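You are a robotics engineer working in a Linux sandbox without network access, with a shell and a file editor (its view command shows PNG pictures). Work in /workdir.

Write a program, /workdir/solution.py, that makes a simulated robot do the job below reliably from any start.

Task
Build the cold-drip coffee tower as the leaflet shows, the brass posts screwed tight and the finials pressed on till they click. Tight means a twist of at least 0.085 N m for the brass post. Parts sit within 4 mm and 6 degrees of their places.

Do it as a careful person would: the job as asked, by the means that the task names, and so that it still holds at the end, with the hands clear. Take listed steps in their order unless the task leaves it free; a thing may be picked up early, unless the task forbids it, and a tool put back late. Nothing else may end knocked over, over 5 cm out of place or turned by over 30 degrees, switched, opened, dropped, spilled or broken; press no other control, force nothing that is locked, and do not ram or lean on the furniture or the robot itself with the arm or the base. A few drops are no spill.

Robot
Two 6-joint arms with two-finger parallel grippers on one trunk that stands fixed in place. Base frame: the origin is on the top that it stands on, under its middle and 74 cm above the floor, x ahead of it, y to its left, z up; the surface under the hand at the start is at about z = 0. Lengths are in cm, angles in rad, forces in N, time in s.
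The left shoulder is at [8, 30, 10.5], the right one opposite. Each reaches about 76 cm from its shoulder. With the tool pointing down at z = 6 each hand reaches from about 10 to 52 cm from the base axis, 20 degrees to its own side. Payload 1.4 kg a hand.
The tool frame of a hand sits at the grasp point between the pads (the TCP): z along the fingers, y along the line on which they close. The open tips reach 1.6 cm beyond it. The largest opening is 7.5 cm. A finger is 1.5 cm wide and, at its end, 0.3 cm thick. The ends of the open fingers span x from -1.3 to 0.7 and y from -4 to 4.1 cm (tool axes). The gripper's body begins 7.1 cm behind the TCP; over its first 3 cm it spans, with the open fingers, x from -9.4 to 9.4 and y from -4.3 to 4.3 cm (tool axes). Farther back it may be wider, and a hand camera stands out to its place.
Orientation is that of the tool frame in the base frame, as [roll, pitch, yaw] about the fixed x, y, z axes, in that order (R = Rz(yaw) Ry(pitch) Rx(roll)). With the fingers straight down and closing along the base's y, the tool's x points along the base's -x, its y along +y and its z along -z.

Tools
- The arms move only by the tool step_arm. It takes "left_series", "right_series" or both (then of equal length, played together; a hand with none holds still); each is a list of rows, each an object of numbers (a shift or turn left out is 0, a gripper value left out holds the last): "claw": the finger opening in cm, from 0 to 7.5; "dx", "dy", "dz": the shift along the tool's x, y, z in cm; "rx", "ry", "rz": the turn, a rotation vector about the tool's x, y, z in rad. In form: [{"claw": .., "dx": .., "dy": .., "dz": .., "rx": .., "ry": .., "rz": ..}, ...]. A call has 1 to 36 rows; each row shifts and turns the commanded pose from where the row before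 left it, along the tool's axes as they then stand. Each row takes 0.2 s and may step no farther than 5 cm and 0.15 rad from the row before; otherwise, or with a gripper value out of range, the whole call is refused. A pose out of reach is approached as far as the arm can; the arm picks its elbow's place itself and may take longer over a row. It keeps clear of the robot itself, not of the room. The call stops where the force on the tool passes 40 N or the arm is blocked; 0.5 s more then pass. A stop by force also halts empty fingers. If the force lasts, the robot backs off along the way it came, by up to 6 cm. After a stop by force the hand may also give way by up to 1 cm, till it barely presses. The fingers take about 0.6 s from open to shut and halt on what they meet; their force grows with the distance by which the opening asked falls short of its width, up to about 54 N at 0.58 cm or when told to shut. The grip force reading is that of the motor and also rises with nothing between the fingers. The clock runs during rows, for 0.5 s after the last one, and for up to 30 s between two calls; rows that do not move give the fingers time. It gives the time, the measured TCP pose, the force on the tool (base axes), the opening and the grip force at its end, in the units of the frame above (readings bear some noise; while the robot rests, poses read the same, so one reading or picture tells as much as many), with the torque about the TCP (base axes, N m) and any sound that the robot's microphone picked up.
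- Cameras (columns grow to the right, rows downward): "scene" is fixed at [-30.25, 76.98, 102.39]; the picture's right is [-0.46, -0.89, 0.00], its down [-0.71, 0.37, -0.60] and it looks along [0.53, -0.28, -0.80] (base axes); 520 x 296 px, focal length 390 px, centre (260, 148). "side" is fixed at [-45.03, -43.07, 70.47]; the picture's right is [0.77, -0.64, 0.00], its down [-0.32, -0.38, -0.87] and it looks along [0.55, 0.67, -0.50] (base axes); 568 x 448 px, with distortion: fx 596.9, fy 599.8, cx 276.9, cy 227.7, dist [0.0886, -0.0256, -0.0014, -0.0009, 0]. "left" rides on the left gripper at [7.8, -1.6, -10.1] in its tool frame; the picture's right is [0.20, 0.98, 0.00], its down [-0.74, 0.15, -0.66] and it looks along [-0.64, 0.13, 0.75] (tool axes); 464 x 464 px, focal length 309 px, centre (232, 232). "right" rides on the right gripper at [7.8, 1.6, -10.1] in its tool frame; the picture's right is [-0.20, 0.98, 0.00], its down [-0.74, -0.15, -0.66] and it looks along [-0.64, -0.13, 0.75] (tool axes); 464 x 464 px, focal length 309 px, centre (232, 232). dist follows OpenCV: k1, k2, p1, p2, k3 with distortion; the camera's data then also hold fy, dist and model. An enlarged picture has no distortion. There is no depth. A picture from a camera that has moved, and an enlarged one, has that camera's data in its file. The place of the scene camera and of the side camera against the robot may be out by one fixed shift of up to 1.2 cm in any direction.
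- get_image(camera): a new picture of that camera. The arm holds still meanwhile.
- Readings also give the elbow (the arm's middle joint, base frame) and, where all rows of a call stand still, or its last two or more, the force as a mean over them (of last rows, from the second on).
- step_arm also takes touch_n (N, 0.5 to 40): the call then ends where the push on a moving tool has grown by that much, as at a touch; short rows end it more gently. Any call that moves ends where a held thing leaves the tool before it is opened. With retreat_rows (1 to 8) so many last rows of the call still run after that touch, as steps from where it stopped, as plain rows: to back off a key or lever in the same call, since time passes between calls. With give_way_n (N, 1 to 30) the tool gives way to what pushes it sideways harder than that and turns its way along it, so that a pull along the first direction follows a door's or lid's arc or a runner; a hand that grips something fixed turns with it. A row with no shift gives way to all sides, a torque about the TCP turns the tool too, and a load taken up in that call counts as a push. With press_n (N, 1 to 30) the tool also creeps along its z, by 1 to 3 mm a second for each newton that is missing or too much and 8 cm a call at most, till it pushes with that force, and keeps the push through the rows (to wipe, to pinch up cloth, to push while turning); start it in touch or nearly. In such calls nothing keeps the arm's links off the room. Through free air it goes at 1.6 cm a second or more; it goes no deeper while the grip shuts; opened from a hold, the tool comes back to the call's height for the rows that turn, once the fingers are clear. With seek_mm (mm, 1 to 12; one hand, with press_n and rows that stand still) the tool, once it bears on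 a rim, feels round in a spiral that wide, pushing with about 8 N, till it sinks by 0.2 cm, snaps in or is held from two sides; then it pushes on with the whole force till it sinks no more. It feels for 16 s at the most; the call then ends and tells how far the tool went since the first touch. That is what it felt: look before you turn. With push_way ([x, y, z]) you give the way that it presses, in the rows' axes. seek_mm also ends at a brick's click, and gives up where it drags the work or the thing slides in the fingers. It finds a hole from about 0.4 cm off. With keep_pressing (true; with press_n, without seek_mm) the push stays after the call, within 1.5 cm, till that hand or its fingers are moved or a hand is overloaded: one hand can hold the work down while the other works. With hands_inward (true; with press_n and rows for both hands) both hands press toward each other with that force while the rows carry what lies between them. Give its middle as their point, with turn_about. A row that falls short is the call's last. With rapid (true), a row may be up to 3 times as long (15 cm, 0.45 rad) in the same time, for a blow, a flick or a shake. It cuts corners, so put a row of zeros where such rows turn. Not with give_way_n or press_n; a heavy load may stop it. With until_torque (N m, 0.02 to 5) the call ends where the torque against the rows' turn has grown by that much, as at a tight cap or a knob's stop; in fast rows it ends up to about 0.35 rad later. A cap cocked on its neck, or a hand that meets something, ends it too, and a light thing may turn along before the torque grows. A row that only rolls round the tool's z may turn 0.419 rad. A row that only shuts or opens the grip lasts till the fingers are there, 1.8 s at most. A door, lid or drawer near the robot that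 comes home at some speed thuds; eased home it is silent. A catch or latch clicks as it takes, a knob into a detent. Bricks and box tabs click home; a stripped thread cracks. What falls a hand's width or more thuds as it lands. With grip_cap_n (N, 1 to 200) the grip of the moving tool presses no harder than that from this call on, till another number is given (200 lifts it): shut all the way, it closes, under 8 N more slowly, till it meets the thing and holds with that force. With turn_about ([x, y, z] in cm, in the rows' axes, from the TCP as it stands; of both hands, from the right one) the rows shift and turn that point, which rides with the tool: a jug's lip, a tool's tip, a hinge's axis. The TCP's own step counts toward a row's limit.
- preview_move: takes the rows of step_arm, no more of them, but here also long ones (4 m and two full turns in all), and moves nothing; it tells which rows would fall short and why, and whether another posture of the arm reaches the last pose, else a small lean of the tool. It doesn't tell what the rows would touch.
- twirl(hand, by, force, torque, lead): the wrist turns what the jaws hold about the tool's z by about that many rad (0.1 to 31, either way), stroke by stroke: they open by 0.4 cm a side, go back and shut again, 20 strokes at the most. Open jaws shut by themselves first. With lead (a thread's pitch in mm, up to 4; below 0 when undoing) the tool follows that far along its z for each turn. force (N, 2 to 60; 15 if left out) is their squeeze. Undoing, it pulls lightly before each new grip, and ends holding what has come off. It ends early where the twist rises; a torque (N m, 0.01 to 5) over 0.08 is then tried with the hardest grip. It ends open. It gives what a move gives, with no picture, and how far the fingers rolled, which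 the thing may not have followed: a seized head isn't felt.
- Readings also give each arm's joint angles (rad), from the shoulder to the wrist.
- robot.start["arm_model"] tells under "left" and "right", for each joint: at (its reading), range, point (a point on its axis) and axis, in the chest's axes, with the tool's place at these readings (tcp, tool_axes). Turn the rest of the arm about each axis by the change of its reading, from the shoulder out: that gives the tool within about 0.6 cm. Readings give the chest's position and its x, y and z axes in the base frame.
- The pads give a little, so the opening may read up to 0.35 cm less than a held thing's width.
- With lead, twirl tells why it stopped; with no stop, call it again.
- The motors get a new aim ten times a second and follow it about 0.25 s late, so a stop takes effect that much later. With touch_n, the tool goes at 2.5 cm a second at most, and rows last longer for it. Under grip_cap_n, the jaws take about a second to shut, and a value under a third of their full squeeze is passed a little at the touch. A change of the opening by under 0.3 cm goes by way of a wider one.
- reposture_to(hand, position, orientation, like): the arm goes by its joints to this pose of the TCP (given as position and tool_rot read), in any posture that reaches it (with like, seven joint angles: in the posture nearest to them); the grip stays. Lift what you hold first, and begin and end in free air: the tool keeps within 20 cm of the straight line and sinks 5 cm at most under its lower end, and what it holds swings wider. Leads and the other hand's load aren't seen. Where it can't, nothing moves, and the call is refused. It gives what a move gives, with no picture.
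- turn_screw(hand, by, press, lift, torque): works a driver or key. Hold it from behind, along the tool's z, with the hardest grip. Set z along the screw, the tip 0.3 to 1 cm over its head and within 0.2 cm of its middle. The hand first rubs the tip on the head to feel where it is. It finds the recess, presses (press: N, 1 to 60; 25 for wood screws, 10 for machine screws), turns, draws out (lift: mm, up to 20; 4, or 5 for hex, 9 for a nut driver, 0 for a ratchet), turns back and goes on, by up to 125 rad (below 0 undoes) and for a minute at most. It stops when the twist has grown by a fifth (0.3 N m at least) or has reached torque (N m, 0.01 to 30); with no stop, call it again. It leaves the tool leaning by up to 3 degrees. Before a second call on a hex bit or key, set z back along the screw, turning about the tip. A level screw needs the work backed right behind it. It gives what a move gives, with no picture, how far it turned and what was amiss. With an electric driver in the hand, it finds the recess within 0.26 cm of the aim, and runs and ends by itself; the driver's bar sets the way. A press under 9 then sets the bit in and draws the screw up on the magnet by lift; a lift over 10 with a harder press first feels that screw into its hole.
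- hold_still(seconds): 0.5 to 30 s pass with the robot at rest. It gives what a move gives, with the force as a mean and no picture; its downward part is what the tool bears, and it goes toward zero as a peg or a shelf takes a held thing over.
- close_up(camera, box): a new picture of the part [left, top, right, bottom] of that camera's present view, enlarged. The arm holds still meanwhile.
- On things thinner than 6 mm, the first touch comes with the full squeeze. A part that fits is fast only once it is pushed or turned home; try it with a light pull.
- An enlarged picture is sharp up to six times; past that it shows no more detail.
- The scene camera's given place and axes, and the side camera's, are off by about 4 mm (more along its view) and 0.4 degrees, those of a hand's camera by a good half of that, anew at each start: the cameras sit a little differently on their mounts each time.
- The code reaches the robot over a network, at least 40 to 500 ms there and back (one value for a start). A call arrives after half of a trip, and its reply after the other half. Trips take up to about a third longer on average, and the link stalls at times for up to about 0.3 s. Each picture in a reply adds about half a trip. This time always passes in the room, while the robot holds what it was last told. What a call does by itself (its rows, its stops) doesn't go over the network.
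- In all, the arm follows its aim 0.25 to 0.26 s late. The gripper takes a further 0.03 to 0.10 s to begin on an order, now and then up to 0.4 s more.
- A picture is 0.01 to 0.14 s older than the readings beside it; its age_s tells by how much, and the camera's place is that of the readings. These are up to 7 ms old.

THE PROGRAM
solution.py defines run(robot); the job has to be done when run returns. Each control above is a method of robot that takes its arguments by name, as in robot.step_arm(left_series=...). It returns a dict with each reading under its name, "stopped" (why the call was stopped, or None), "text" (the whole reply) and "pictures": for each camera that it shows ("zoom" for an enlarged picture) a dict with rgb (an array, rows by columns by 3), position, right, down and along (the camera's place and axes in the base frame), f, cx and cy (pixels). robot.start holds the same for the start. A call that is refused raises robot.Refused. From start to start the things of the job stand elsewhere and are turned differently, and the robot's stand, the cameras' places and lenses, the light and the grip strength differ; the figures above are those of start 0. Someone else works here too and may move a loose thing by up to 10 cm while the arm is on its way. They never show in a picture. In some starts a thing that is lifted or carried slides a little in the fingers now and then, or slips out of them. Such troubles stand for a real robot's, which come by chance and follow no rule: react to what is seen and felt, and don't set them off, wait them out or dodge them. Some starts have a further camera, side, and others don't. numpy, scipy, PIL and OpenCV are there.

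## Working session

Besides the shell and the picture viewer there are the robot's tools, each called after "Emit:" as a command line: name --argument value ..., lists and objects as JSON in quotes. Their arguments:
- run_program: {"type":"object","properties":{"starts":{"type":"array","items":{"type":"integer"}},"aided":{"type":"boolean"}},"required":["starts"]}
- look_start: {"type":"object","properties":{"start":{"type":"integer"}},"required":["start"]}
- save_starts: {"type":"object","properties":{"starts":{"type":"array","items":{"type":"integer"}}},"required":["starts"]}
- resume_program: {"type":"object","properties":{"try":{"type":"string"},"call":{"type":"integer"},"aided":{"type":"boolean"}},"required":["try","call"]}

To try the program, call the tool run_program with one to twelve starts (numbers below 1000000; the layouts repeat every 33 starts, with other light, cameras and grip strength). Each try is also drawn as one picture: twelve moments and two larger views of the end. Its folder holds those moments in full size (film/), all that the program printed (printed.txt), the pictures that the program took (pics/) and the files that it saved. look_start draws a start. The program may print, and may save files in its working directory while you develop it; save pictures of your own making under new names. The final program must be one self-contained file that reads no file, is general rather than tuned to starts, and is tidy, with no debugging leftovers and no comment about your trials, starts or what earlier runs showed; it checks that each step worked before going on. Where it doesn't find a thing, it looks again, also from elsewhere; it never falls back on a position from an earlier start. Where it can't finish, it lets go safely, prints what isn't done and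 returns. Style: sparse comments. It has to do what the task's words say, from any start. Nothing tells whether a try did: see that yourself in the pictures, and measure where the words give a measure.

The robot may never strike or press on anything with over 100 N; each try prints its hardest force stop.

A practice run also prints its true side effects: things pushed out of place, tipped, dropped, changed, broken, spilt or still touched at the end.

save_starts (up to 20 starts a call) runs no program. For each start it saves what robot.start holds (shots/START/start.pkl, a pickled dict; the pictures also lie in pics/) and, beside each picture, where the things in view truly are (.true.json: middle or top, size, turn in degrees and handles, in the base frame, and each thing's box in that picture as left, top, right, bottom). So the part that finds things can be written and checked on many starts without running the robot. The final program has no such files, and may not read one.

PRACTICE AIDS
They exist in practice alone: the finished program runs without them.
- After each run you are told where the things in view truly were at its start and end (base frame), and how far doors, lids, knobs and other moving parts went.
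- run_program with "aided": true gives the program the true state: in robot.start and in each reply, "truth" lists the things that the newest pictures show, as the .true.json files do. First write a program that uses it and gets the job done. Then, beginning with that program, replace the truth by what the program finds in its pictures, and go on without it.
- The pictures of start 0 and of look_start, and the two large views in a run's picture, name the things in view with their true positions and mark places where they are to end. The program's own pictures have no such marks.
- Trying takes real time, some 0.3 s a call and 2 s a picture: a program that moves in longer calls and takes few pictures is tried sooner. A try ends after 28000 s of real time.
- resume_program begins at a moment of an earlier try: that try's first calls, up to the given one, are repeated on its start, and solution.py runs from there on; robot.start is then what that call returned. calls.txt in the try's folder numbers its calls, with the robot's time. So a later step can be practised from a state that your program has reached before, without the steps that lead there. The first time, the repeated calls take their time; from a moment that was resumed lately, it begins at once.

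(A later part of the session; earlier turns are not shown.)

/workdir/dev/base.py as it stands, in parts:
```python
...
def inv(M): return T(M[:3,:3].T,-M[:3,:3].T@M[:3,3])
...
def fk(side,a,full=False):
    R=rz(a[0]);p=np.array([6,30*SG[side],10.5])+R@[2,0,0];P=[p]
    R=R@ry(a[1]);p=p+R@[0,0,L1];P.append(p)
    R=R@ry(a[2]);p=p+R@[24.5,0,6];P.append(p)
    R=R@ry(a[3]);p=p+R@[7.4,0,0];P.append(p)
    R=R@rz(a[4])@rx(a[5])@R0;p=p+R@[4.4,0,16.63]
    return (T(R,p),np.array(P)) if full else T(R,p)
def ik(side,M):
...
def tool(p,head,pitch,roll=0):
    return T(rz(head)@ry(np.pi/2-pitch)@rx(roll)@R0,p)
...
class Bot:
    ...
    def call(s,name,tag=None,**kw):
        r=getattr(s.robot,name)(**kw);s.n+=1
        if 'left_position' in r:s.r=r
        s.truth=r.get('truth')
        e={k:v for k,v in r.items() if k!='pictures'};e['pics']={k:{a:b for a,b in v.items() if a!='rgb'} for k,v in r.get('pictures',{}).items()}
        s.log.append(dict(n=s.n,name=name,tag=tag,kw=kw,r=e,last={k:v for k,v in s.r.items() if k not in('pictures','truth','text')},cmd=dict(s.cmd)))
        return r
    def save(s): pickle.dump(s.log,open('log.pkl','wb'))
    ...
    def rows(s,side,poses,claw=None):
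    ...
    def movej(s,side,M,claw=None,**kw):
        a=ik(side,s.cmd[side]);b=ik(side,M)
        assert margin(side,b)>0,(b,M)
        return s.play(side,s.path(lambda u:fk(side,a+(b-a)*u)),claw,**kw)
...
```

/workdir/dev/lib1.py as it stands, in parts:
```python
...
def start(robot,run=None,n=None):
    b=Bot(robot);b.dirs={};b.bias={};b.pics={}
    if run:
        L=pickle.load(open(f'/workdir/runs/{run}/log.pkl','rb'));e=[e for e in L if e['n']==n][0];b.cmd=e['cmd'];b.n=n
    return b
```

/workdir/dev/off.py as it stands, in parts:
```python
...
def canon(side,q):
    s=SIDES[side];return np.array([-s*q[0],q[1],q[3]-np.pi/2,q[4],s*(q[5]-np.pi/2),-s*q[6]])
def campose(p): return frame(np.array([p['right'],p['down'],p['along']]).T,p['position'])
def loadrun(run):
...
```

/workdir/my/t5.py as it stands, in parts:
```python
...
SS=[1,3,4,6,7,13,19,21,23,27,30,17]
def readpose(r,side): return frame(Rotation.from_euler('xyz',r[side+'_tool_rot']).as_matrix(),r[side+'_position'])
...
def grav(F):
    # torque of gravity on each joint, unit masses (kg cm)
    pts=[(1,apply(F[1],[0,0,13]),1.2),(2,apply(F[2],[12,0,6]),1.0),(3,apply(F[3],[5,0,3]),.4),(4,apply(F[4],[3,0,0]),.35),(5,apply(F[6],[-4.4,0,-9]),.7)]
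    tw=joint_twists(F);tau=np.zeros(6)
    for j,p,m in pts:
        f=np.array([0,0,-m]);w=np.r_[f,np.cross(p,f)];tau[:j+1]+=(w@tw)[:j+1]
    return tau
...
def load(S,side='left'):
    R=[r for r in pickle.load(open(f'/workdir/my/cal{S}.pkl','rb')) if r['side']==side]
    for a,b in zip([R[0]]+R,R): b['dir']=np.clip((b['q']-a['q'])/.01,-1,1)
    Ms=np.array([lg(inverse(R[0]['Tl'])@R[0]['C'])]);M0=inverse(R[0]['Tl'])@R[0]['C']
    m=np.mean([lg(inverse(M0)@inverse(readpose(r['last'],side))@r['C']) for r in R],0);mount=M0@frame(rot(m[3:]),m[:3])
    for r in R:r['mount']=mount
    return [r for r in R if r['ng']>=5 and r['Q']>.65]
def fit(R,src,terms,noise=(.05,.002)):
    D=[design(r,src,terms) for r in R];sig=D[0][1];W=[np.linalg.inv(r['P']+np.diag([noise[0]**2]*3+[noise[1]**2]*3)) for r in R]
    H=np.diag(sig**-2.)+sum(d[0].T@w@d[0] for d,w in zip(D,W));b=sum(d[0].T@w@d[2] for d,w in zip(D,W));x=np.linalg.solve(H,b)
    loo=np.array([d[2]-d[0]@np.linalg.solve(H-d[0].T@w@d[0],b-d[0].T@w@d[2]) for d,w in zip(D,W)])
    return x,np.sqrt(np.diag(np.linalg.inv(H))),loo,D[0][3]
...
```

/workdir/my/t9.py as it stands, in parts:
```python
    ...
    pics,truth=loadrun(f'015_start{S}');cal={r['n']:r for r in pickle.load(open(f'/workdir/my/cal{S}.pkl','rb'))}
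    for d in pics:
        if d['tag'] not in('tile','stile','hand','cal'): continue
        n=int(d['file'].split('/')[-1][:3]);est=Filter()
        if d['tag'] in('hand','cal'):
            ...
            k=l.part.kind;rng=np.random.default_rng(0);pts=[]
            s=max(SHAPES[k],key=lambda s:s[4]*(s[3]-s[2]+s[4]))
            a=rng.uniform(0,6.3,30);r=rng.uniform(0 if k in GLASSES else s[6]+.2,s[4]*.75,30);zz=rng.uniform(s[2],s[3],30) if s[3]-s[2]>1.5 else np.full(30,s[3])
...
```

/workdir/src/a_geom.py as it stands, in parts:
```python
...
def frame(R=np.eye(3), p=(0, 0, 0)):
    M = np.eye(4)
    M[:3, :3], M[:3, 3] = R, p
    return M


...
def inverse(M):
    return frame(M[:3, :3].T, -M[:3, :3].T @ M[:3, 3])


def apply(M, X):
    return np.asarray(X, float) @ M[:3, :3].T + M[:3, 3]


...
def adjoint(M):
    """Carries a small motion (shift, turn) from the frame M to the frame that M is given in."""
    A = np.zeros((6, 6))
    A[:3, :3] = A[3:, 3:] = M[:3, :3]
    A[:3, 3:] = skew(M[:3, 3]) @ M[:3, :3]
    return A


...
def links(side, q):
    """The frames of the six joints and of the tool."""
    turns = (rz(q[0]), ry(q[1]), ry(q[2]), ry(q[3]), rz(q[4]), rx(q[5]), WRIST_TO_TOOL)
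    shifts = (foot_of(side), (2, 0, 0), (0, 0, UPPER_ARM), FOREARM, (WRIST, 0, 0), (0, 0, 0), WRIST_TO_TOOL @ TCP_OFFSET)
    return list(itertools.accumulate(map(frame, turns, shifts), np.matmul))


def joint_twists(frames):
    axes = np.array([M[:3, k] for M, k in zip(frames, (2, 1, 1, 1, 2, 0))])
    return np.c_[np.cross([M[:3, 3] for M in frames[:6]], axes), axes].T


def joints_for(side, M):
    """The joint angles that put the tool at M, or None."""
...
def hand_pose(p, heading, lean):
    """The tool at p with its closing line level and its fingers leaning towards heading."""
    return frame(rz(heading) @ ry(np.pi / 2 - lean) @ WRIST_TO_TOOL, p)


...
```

View /workdir/my/a.png

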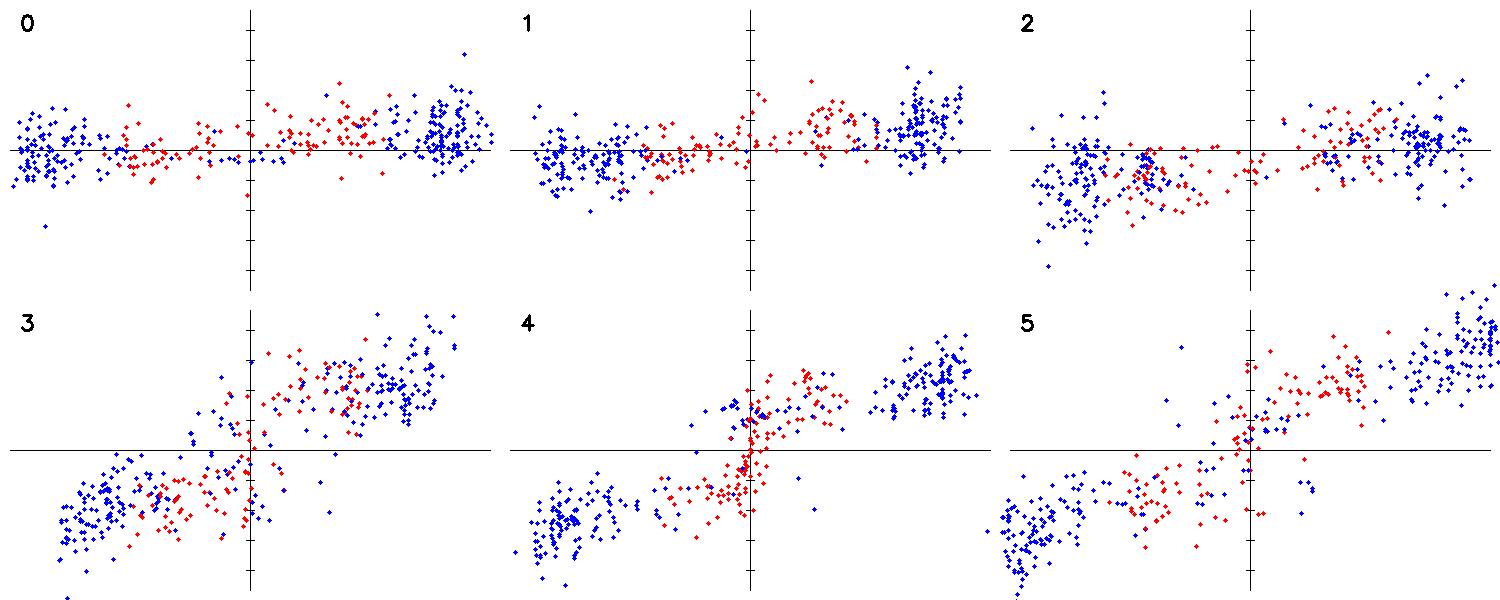

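```bash
cd /workdir; cat > my/t8b.py <<'E'
__name__='x';exec(open('/workdir/my/t5.py').read())
rowsX=[];Y=[];meta=[]
for si,S in enumerate(SS):
    R=[r for r in pickle.load(open(f'/workdir/my/cal{S}.pkl','rb')) if r['side']=='left']
    for a,b in zip(R,R[1:]):
        q=(b['q']+joints_for('left',readpose(b['last'],'left')))/2;qa=(a['q']+joints_for('left',readpose(a['last'],'left')))/2
        c=joints_for('left',b['cmd']);F=links('left',q);Ji=np.linalg.inv(joint_twists(F))@adjoint(at([40,30,13]));g=grav(F);dq=q-qa;sm=b['tag']=='small'
        for j in range(6):
            if abs(dq[j])<.004: continue
            x=np.zeros(24+72);x[j+6*sm]=np.sign(dq[j]);x[12+j]=g[j]*(j not in(0,5));x[18+j]=dq[j];x[24+6*si:30+6*si]=Ji[j];rowsX.append(x);Y.append((c-q)[j]);meta.append((j,sm,si,b['n']))
X=np.array(rowsX);Y=np.array(Y);meta=np.array(meta);x=np.linalg.lstsq(X,Y,rcond=1e-8)[0];r=Y-X@x
print(x[:24].reshape(4,6)*1e3);print(x[24:].reshape(-1,6)*[10,10,10,1e3,1e3,1e3])
for sm in(0,1): print([round(r[(meta[:,0]==j)&(meta[:,1]==sm)].std().item()*1e3,2) for j in range(6)])
for j in range(3):
    m=np.flatnonzero(meta[:,0]==j);k=[(a,b) for a,b in zip(m,m[1:]) if meta[b,1] and meta[b,3]-meta[a,3]==2];print(j,np.std([r[b]-r[a] for a,b in k])*1e3)
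print(np.round(r[(meta[:,0]==0)&(meta[:,2]==1)]*1e3,1))
E
python my/t8b.py; sed -i "s/n=int(d\['file'\].split('\/')\[-1\]\[:3\]);est=Filter()/n=LL[[x is d for x in pics].index(True)]['n'];est=Filter()/; s/^    for d in pics:/    LL=[e for e in pickle.load(open(f'\/workdir\/data\/015_start{S}\/log.pkl','rb')) if e['r']['pics']]\n    for d in pics:/" my/t9.py; python my/t9.py
```

```text
[[ 1.388  2.137  1.812  6.536  7.998  8.615]
 [ 1.479  2.131  2.688  8.802  7.911  8.728]
 [-0.     0.027  0.015 -0.134 -0.479  0.   ]
 [ 0.518  1.315  3.343 29.192  9.877  8.207]]
[[-0.029  0.147  0.254 -0.566 -0.559 -0.821]
 [-0.274  0.284  0.41  -0.55   0.453 -0.385]
 [ 0.117  0.047  0.82  -1.001 -0.889 -0.258]
 [ 0.149  0.789  1.179  0.662 -1.955  0.538]
 [ 0.59   0.014  0.877  0.706 -1.817  0.439]
 [-0.165  0.352  0.65   0.556  0.363  1.193]
 [ 0.21  -0.265  1.043 -0.485 -1.596 -1.523]
 [-0.215  0.195  0.987 -1.988  0.151  1.768]
 [-0.317  0.288  0.491  0.497 -0.548  0.135]
 [ 0.115  0.055  0.813  0.276 -1.056 -0.491]
 [ 0.571  0.439 -0.046 -0.502 -0.217  0.268]
 [ 0.258  0.715  1.013  1.039 -2.482 -1.744]]
[2.98, 3.12, 3.97, 4.08, 3.49, 5.14]
[2.21, 2.49, 2.93, 2.98, 2.65, 3.42]
0 2.8988343894473587
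1 2.8059897891799452
2 3.719975548402332
[ 1.3  0.2 -1.8  1.5 -0.8 -2.4  0.4  2.2 -1.5 -3.7  1.3  1.2 -1.3 -2.7  0.9  3.5 -5.3 -3.5 -1.5 -0.5 -5.3 -2.5  1.7 11.8  2.3  2.4  1.4 -0.3  0.7]Traceback (most recent call last):
  File "/workdir/my/t9.py", line 27, in <module>
    a=rng.uniform(0,6.3,30);r=rng.uniform(0 if k in GLASSES else s[6]+.2,s[4]*.75,30);zz=rng.uniform(s[2],s[3],30) if s[3]-s[2]>1.5 else np.full(30,s[3])
                              ~~~~~~~~~~~^^^^^^^^^^^^^^^^^^^^^^^^^^^^^^^^^^^^^^^^^^^^
  File "numpy/random/_generator.pyx", line 1098, in numpy.random._generator.Generator.uniform
  File "numpy/random/_common.pyx", line 635, in numpy.random._common.cont
  File "numpy/random/_common.pyx", line 433, in numpy.random._common.check_constraint
ValueError: high - low < 0
```

```bash
cd /workdir; sed -i 's/r=rng.uniform(0 if k in GLASSES else s\[6\]+.2,s\[4\]\*.75,30)/r=rng.uniform(0 if k in GLASSES or not s[6] else s[6]+.2,s[4]*.75,30)/; s/s=max(SHAPES\[k\],key=lambda s:s\[4\]\*(s\[3\]-s\[2\]+s\[4\]))/s=max(SHAPES[k][::-1],key=lambda s:s[4]*(s[3]-s[2]+s[4])+(k=="base")*s[6]*9)/' my/t9.py; python my/t9.py 2>&1 | tail -32
cat > dev/exp4.py <<'E'
def run(robot):
    b=Bot(robot);s='left';a=ik(s,tool([38,30,16],0,0.3));b.movej(s,fk(s,a));v=np.array([1,1,-1,1,1,1.])*1e-3
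    def go(k,tag,n=1):
        nonlocal a
        P=[fk(s,a+v*k*(i+1)/n) for i in range(n)];a=a+v*k;b.call('step_arm',tag,left_series=b.rows(s,P))
    for i in range(6): go(0,'zero')
    for k,n in((1.5,30),(-1.5,30),(5,14),(-5,14),(5,14),(-5,14)):
        for i in range(n): go(k,k)
    for i in range(6): go(40,40,3);go(0,'zero');go(-40,-40,3);go(0,'zero')
    b.save()
E
cat dev/base.py dev/exp4.py > solution.py
```

```text
('abs', False) 131 [0.03 0.06 0.08 0.1  0.14] [-0.36 -0.27 -0.25 -0.22 -0.19] [4.42 4.57 4.8  4.93 5.09]
('abs', True) 233 [0.02 0.05 0.08 0.13 0.42] [-0.62 -0.34 -0.25 -0.23 -0.19] [4.22 4.42 4.7  4.91 5.05]
('beaker', False) 24 [-0.14 -0.11 -0.09 -0.08 -0.05] [-0.08 -0.04 -0.01  0.02  0.06] [-0.59 -0.43 -0.33 -0.07  0.2 ]
('beaker', True) 60 [-0.3  -0.15 -0.14 -0.11 -0.08] [-0.02  0.02  0.03  0.05  0.2 ] [-0.5  -0.37 -0.22  0.02  0.27]
('black', False) 65 [-0.01  0.05  0.09  0.13  0.2 ] [-0.23 -0.14 -0.08 -0.03  0.08] [-2.13 -1.9  -1.75 -1.49 -0.75]
('black', True) 87 [-0.31 -0.18  0.05  0.11  0.22] [-0.21 -0.11 -0.03  0.15  0.31] [-2.33 -1.99 -1.73 -1.49 -1.12]
('brass', False) 55 [0.12 0.28 0.38 0.53 0.65] [-1.62 -1.5  -1.4  -1.03 -0.3 ] [-1.   -0.73 -0.56 -0.36 -0.09]
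('brass', True) 180 [-0.01  0.24  0.42  0.55  0.65] [-1.85 -1.66 -1.5  -1.24 -0.3 ] [-1.06 -0.85 -0.58 -0.33 -0.01]
('collar', False) 23 [-0.03 -0.01  0.01  0.03  0.04] [-0.05  0.02  0.07  0.09  0.13] [-1.51 -1.35 -1.23 -1.04 -0.64]
('collar', True) 57 [-0.01  0.03  0.04  0.05  0.07] [-0.2  -0.16 -0.13 -0.05  0.08] [-1.49 -1.1  -0.73 -0.54 -0.37]
('deck', False) 56 [0.38 0.43 0.46 0.49 0.53] [-0.61 -0.55 -0.5  -0.44 -0.34] [-1.17 -0.92 -0.74 -0.56 -0.31]
('deck', True) 169 [0.05 0.23 0.38 0.42 0.47] [-0.58 -0.51 -0.44 -0.31 -0.08] [-0.94 -0.67 -0.44 -0.26 -0.06]
('filter', False) 22 [-0.04 -0.01  0.02  0.04  0.07] [-0.19 -0.16 -0.08  0.01  0.19] [-0.93 -0.71 -0.56 -0.29  0.61]
('filter', True) 51 [-0.08  0.01  0.03  0.04  0.05] [-0.26 -0.17 -0.14 -0.07  0.12] [-0.75 -0.55 -0.42 -0.05  0.56]
('finial', False) 48 [0.08 0.25 0.28 0.31 0.39] [-1.72 -1.48 -1.33 -1.11 -0.55] [-0.85 -0.66 -0.54 -0.29  0.45]
('finial', True) 88 [0.19 0.27 0.28 0.3  0.34] [-1.7  -1.51 -1.42 -1.3  -0.88] [-0.8  -0.66 -0.57 -0.45 -0.11]
('lid', False) 32 [0.2  0.23 0.25 0.27 0.3 ] [-0.59 -0.5  -0.44 -0.37 -0.28] [-0.29 -0.21 -0.11 -0.05  0.03]
('lid', True) 56 [0.14 0.18 0.23 0.25 0.29] [-0.57 -0.49 -0.44 -0.32 -0.23] [-0.31 -0.16 -0.02  0.09  0.25]
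('narrow', False) 24 [-0.13 -0.1  -0.09 -0.08 -0.05] [-0.07 -0.03 -0.01  0.03  0.06] [-0.56 -0.39 -0.29 -0.15 -0.01]
('narrow', True) 50 [-0.17 -0.15 -0.13 -0.1  -0.08] [-0.02  0.01  0.02  0.03  0.08] [-0.47 -0.37 -0.28 -0.14  0.18]
('spreader', False) 28 [-0.03 -0.02  0.01  0.03  0.04] [-0.23 -0.11 -0.06  0.09  0.15] [-0.53 -0.39 -0.29 -0.13  0.23]
('spreader', True) 48 [-0.03  0.01  0.02  0.03  0.04] [-0.22 -0.17 -0.1  -0.06  0.11] [-0.49 -0.39 -0.07  0.23  0.55]
('table', False) 131 [-0.04 -0.01  0.    0.02  0.46] [-0.55 -0.04  0.    0.02  0.06] [-1.12 -0.32  0.    0.09  0.29]
('table', True) 233 [-0.12 -0.01  0.    0.22  0.43] [-0.57 -0.29  0.    0.02  0.11] [-1.33 -0.44  0.    0.16  0.48]
('valve', False) 10 [0.32 0.4  0.45 0.56 0.63] [-1.65 -1.44 -1.19 -1.02 -0.61] [-1.07 -0.93 -0.57 -0.47 -0.35]
('valve', True) 41 [-0.01  0.12  0.31  0.47  0.63] [-1.63 -1.42 -1.19 -0.93 -0.45] [-1.02 -0.72 -0.45 -0.23 -0.06]
('wide', False) 27 [-0.13 -0.1  -0.09 -0.08 -0.05] [-0.06 -0.02  0.02  0.06  0.08] [-0.56 -0.34 -0.21 -0.08  0.09]
('wide', True) 51 [-0.16 -0.15 -0.14 -0.1  -0.09] [-0.01  0.02  0.03  0.04  0.08] [-0.43 -0.35 -0.28 -0.14  0.07]
```

Emit:
run_program --starts '[0]' --aided true

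```text
start 0: the program ran to its end; ended at 146 s after 147 calls; force stops 0; side effects: none; picture: runs/016_start0/film.png
truly, at the start (base frame, cm): tall glass beaker middle [45.0, 17.7, 3.7], turned -52.0 degrees; beaker collar middle [9.2, 7.0, 0.9], turned -1.0 degrees; narrow coffee glass middle [24.2, -3.6, 3.3], turned 74.0 degrees; stemmed steel filter middle [36.9, -0.5, 1.9], turned -89.0 degrees; steel drip spreader middle [26.6, 19.1, 0.9], turned -132.0 degrees; wide water glass middle [34.6, 8.7, 3.6], turned -28.0 degrees; wooden water lid middle [20.7, 29.1, 0.9], turned 51.0 degrees; brass drip valve middle [13.1, 60.9, 5.8], turned -75.0 degrees; round deck middle [36.1, 60.1, 1.9], turned -111.0 degrees; round deck middle [42.1, 76.0, 1.9], turned -111.0 degrees; black post middle [14.9, 43.3, 6.3], turned -75.0 degrees; black post middle [13.5, 48.6, 6.3], turned -75.0 degrees; black post middle [12.1, 53.9, 6.3], turned -75.0 degrees; brass post middle [20.3, 44.8, 6.7], turned -75.0 degrees; brass finial middle [35.5, 25.3, 1.1], turned -102.0 degrees; brass post middle [18.9, 50.1, 6.7], turned -75.0 degrees
truly, at the end (base frame, cm): tall glass beaker middle [45.0, 17.7, 3.7], turned -52.0 degrees; beaker collar middle [9.2, 7.0, 0.9], turned -1.0 degrees; narrow coffee glass middle [24.2, -3.6, 3.3], turned 74.0 degrees; stemmed steel filter middle [36.9, -0.5, 1.9], turned -89.0 degrees; steel drip spreader middle [26.6, 19.1, 0.9], turned -132.0 degrees; wide water glass middle [34.6, 8.7, 3.6], turned -28.0 degrees; wooden water lid middle [20.7, 29.1, 0.9], turned 51.0 degrees; brass drip valve middle [13.1, 60.9, 5.8], turned -75.0 degrees; round deck middle [36.1, 60.1, 1.9], turned -111.0 degrees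; round deck middle [42.1, 76.0, 1.9], turned -111.0 degrees; black post middle [14.9, 43.3, 6.3], turned -75.0 degrees; black post middle [13.5, 48.6, 6.3], turned -75.0 degrees; black post middle [12.1, 53.9, 6.3], turned -75.0 degrees; brass post middle [20.3, 44.8, 6.7], turned -75.0 degrees; brass finial middle [35.5, 25.3, 1.1], turned -102.0 degrees; brass post middle [18.9, 50.1, 6.7], turned -75.0 degrees
```

```bash
cd /workdir; cat > my/t10.py <<'E'
exec(open('/workdir/dev/off.py').read())
def readpose(r,side): return frame(Rotation.from_euler('xyz',r[side+'_tool_rot']).as_matrix(),r[side+'_position'])
L=pickle.load(open('/workdir/runs/016_start0/log.pkl','rb'));s='left'
c=np.array([joints_for(s,e['cmd'][s]) for e in L]);q=np.array([canon(s,e['r']['left_joint angles']) for e in L]);p=np.array([joints_for(s,readpose(e['r'],s)) for e in L])
im=np.full((1200,1500,3),255,np.uint8)
for j in range(6):
    oy=170+200*j;sg=-1 if j==2 else 1
    for A,col in((c,(0,0,0)),(q,(0,0,255)),(p,(255,0,0))):
        y=(A[:,j]-c[0,j])*1e3*sg;cv2.polylines(im,[np.c_[np.arange(len(y))*10+10,oy-y*2.2].astype(np.int32)],False,col,1,cv2.LINE_AA)
cv2.imwrite('/workdir/my/a.png',im)
e=(c-(q+p)/2)*1e3
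print(e[:7].round(1));print(np.c_[(c-c[0])[:,0]*1e3,e][7:45].round(1))
E
python my/t10.py
```

```text
[[ -1.9  -5.2   7.  -17.4   7.7   3.3]
 [ -2.1  -4.2   5.9 -12.    7.5   2.1]
 [ -2.1  -4.2   5.9 -12.    7.5   2.1]
 [ -2.3  -4.2   5.9 -11.    7.6   2. ]
 [ -1.7  -4.    5.7 -11.    6.1   3.5]
 [ -1.7  -4.    5.7 -11.    6.1   3.5]
 [ -1.7  -3.9   5.5 -10.8   6.1   3.5]]
[[ 1.5 -0.3 -2.3  3.  -9.5  7.9  4. ]
 [ 3.   0.1 -2.2  3.2 -9.2  9.1  6.3]
 [ 4.5 -2.  -0.6  1.2 -7.3 10.8  7.3]
 [ 6.  -2.7  1.1 -0.5 -4.8 12.7  6.1]
 [ 7.5  0.5  1.8 -1.1 -3.9  5.1  4.4]
 [ 9.  -0.1  4.  -5.8 -1.5  6.6  5.8]
 [10.5 -1.   4.4 -6.1 -1.   8.1  7.3]
 [12.   1.6 -3.   1.5  0.3  7.1  8.9]
 [13.5 -0.2 -0.2  0.1  1.4  8.  10.6]
 [15.   0.6  0.9 -0.8  2.7  8.5  5.6]
 [16.5 -0.3  2.4 -2.5  4.4  9.3  5.8]
 [18.   0.5  3.9 -3.8  5.7  8.2  7.5]
 [19.5 -1.6  5.1 -4.8  7.   9.4  7.5]
 [21.   0.3  1.3  0.7  5.5  5.8  6.4]
 [22.5  1.8  2.4 -0.6  6.1  5.8  6.9]
 [24.   0.8  2.7 -2.1  7.5  6.9  5. ]
 [25.5  2.1  4.4 -4.1  9.2  8.4  6.3]
 [27.   3.  -0.  -2.7 10.3  2.9  7.7]
 [28.5  4.   2.2 -3.9 11.7  4.3  9.7]
 [30.   2.   0.2 -1.4 12.3  6.1 10.2]
 [31.5 -1.2  2.6 -5.5 13.1  6.9  8.1]
 [33.   0.3 -0.  -1.1  6.7  8.4  9.1]
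 [34.5  1.7 -0.8  0.7  6.7 10.  10.5]
 [36.   2.3 -1.   1.4  6.9  7.2  6.2]
 [37.5  1.1 -2.5  1.8  7.2  7.6  4.5]
 [39.  -1.9 -0.8  1.3  9.5 10.   1.1]
 [40.5 -3.2  0.8  0.3  9.5 10.2  0.4]
 [42.  -1.7 -2.3  4.1  3.7 10.8  2.7]
 [43.5 -1.6 -0.9  3.1  4.8 12.3  4.3]
 [45.   1.1  0.7  1.2  6.8  6.8  5.5]
 [43.5  0.3 -3.1  3.6  5.2  3.4  3.7]
 [42.   0.5 -3.5  5.2  2.   1.9  2. ]
 [40.5 -1.2 -4.8  2.8  2.2  2.5  0.3]
 [39.  -0.6 -6.3  4.7  0.2  0.8 -0.8]
 [37.5 -1.1 -7.8  6.2 -1.3 -0.7 -2.3]
 [36.  -0.6 -8.2  5.6 -2.8 -2.1 -3.2]
 [34.5 -0.8 -4.2  2.  -3.7 -2.1 -5.4]
 [33.  -1.5 -5.7  4.1 -5.8 -3.6 -7.1]]
```

View /workdir/my/a.png

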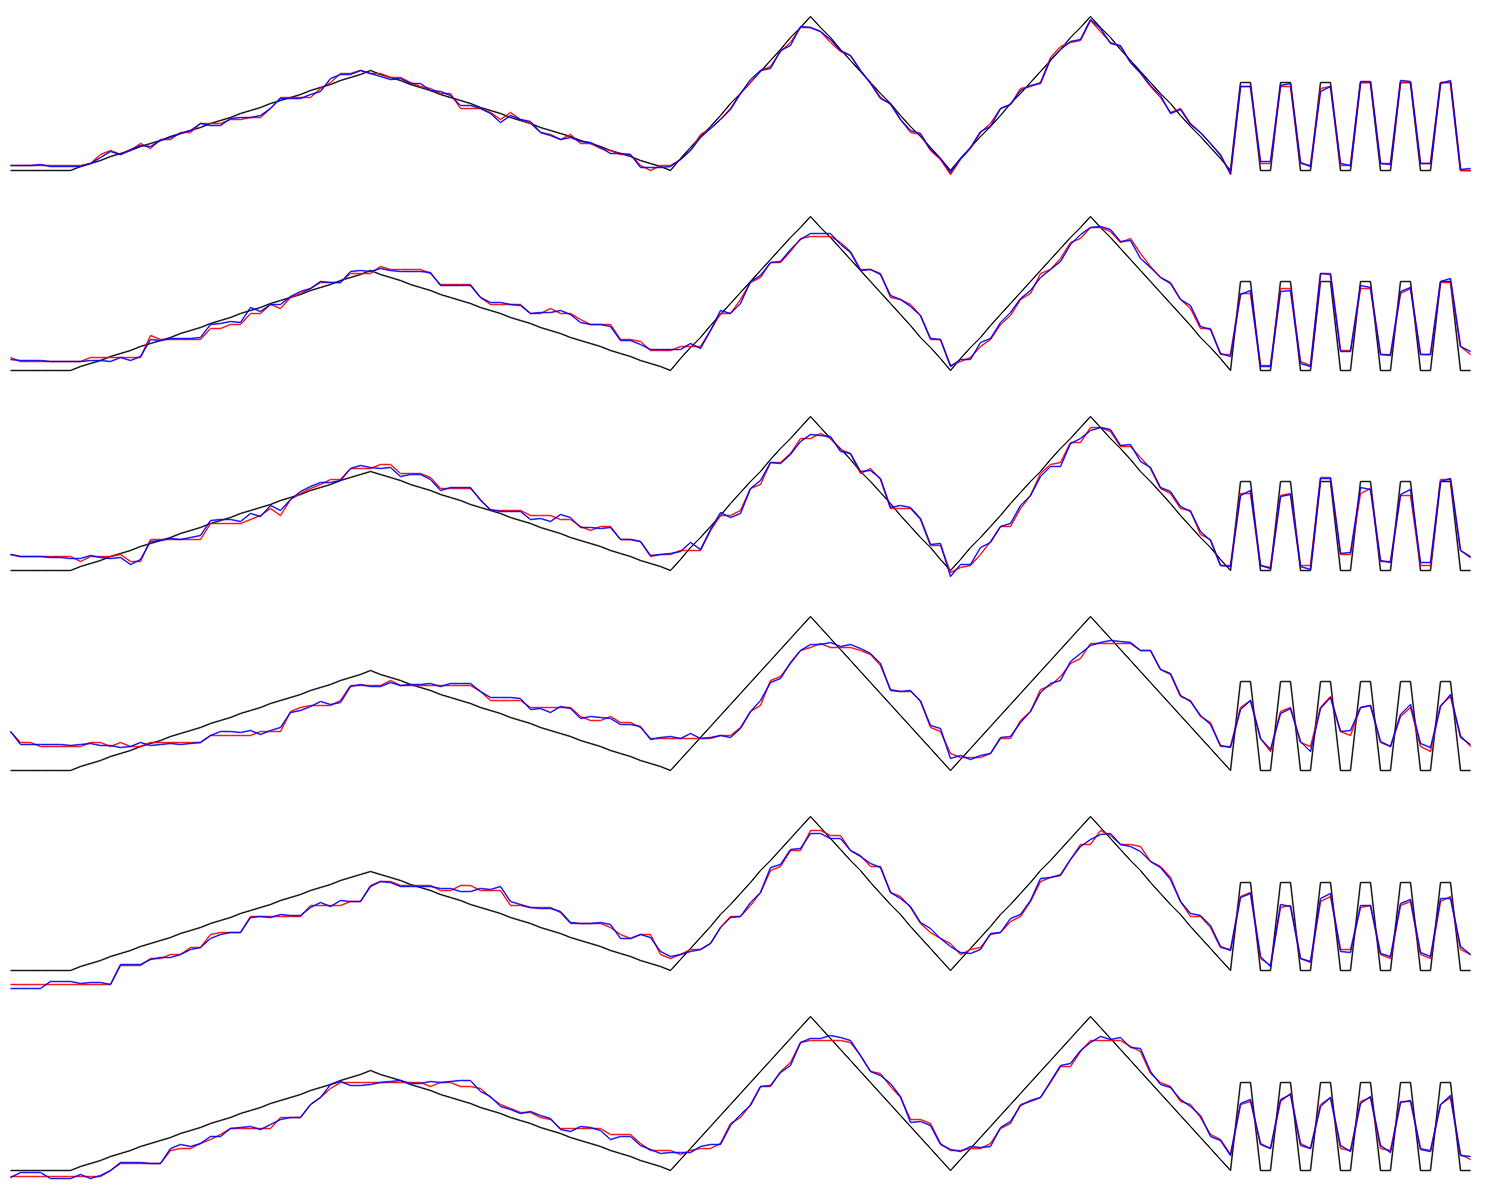

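```bash
cd /workdir; cat > my/t6.py <<'E'
__name__='x';exec(open('/workdir/my/t5.py').read())
def grav(F):
    p=apply(F[6],[-4.4,0,-9]);f=np.array([0,0,-1.]);return np.r_[f,np.cross(p,f)]@joint_twists(F)
RR=[load(S) for S in SS]
X=[fit(R,'avg','tilt dir flex'.split()) for R in RR];n=X[0][3];V=np.array([x[0] for x in X]);sd=np.mean([x[1] for x in X],0)
E=np.vstack([x[2] for x in X]);print(np.median(abs(E),0)*1.48*[10,10,10,57.3,57.3,57.3])
for i,k in enumerate(n):
    s=10 if k in('x','y','z','c0','c1','c2') else 1e4 if k[0]=='f' else 1000
    print(k,'mean %.1f std %.1f sd %.1f;'%(V[:,i].mean()*s,V[:,i].std()*s,sd[i]*s),end=' ')
print(grav(links('left',joints_for('left',hand_pose([40,29.7,13],0,0)))))
for S in (0,1,2,5):
    st=pickle.load(open(f'/workdir/shots/{S}/start.pkl','rb'));print(list(st['pictures']),(inverse(readpose(st,'right'))@campose(st['pictures']['right']))[:3,3],st['pictures']['right']['f'],st['right_position'])
d=loadrun('015_start1')[0]
for x in d[:4]+d[7:10]: print({k:v for k,v in x.items() if k not in('rgb','q','w','file')},x['rgb'].shape)
E
python my/t6.py; python - <<'E'
import json
L=json.load(open('/workdir/my/layouts.json'));k=list(L)[0];print(len(L),k,str(L[k])[:600])
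E
```

```text
[0.381 0.403 0.371 0.107 0.109 0.131]
o0 mean 0.9 std 8.0 sd 1.7; o1 mean 1.2 std 8.7 sd 4.5; o2 mean 7.4 std 15.7 sd 12.2; o3 mean -6.8 std 46.6 sd 7.2; o4 mean -1.0 std 27.2 sd 1.4; o5 mean -8.1 std 25.5 sd 5.1; x mean -0.7 std 9.0 sd 0.4; y mean 0.4 std 2.2 sd 0.4; z mean 0.0 std 4.0 sd 1.8; c0 mean -0.2 std 1.4 sd 0.7; c1 mean 0.2 std 1.2 sd 1.0; c2 mean 1.0 std 3.1 sd 0.6; c3 mean 4.2 std 2.5 sd 1.6; c4 mean 0.3 std 1.8 sd 3.3; c5 mean 0.2 std 1.7 sd 3.7; tx mean 0.6 std 2.8 sd 1.3; ty mean -14.2 std 4.6 sd 1.5; f1 mean 2.6 std 1.1 sd 1.1; f2 mean -0.8 std 1.2 sd 2.2; f3 mean 2.8 std 4.1 sd 3.3; f4 mean 2.4 std 4.3 sd 5.0; f5 mean -0.0 std 0.0 sd 10.0; d0 mean -2.6 std 0.3 sd 0.4; d1 mean -0.3 std 0.3 sd 0.4; d2 mean -0.1 std 0.2 sd 0.4; d3 mean 0.5 std 0.5 sd 0.4; d4 mean -0.2 std 0.6 sd 0.5; d5 mean 1.2 std 1.2 sd 0.5; [ 0.    36.401 25.081  0.    -0.    -0.   ]
['scene', 'right', 'left', 'side'] [  7.833   1.628 -10.055] 309.4 [39.95, -29.66, 13.02]
['scene', 'right', 'left', 'side'] [  7.791   1.674 -10.02 ] 309.4 [39.9, -29.7, 13.07]
['scene', 'right', 'left', 'side'] [  7.834   1.618 -10.029] 309.4 [39.86, -29.7, 13.09]
['scene', 'right', 'left', 'side'] [  7.837   1.633 -10.029] 309.4 [39.93, -29.7, 13.05]
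{'position': array([ -8.22, -49.03,  79.61]), 'right': array([ 0.852, -0.523,  0.   ]), 'down': array([-0.352, -0.574, -0.739]), 'along': array([ 0.386,  0.63 , -0.674]), 'f': 360.0, 'cx': 260.0, 'cy': 148.0, 'age_s': 0.042, 'cam': 'scene', 'tag': 'scene'} (296, 520, 3)
{'position': array([ -8.22, -49.03,  79.61]), 'right': array([ 0.852, -0.523,  0.   ]), 'down': array([-0.352, -0.574, -0.739]), 'along': array([ 0.386,  0.63 , -0.674]), 'f': 832.0, 'cx': 372.1, 'cy': 242.8, 'age_s': 0.037, 'cam': 'scene', 'tag': 'tile'} (296, 520, 3)
{'position': array([ -8.22, -49.03,  79.61]), 'right': array([ 0.852, -0.523,  0.   ]), 'down': array([-0.352, -0.574, -0.739]), 'along': array([ 0.386,  0.63 , -0.674]), 'f': 832.0, 'cx': 175.6, 'cy': 242.8, 'age_s': 0.043, 'cam': 'scene', 'tag': 'tile'} (296, 520, 3)
{'position': array([ -8.22, -49.03,  79.61]), 'right': array([ 0.852, -0.523,  0.   ]), 'down': array([-0.352, -0.574, -0.739]), 'along': array([ 0.386,  0.63 , -0.674]), 'f': 832.0, 'cx': 349.0, 'cy': 99.5, 'age_s': 0.039, 'cam': 'scene', 'tag': 'tile'} (296, 520, 3)
{'position': array([ -64.77, -144.59,  139.  ]), 'right': array([ 0.858, -0.513,  0.   ]), 'down': array([-0.285, -0.476, -0.832]), 'along': array([ 0.427,  0.714, -0.554]), 'f': 596.9, 'cx': 276.9, 'cy': 227.7, 'fy': 599.8, 'dist': array([ 0.089, -0.026, -0.001, -0.001,  0.   ]), 'model': 'radial', 'age_s': 0.021, 'cam': 'side', 'tag': 'side'} (448, 568, 3)
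{'position': array([ -64.77, -144.59,  139.  ]), 'right': array([ 0.858, -0.513,  0.   ]), 'down': array([-0.285, -0.476, -0.832]), 'along': array([ 0.427,  0.714, -0.554]), 'f': 1777.6, 'cx': 409.1, 'cy': 209.0, 'age_s': 0.027, 'cam': 'side', 'tag': 'stile'} (447, 568, 3)
{'position': array([ -64.77, -144.59,  139.  ]), 'right': array([ 0.858, -0.513,  0.   ]), 'down': array([-0.285, -0.476, -0.832]), 'along': array([ 0.427,  0.714, -0.554]), 'f': 1777.6, 'cx': 27.8, 'cy': 209.0, 'age_s': 0.032, 'cam': 'side', 'tag': 'stile'} (447, 568, 3)
33 0 [{'name': 'tall glass beaker', 'centre': [45.0, 17.7, 3.7], 'size': [5.6, 5.6, 7.4], 'yaw': -52.0, 'tilt': 0, 'foot_top_z': [0.0, 7.4], 'box': [0, 97, 105, 223]}, {'name': 'beaker collar', 'centre': [9.2, 7.0, 0.9], 'size': [5.6, 5.6, 1.7], 'yaw': -1.0, 'tilt': 0, 'foot_top_z': [0.0, 1.7]}, {'name': 'narrow coffee glass', 'centre': [24.2, -3.6, 3.3], 'size': [4.8, 4.8, 6.6], 'yaw': 74.0, 'tilt': 0, 'foot_top_z': [0.0, 6.6]}, {'name': 'stemmed steel filter', 'centre': [36.9, -0.5, 1.9], 'size': [4.0, 4.0, 3.7], 'yaw': -89.0, 'tilt': 0, 'foot_top_z': [0.0, 3.7]}, {'name': 'steel drip spreader', 
```

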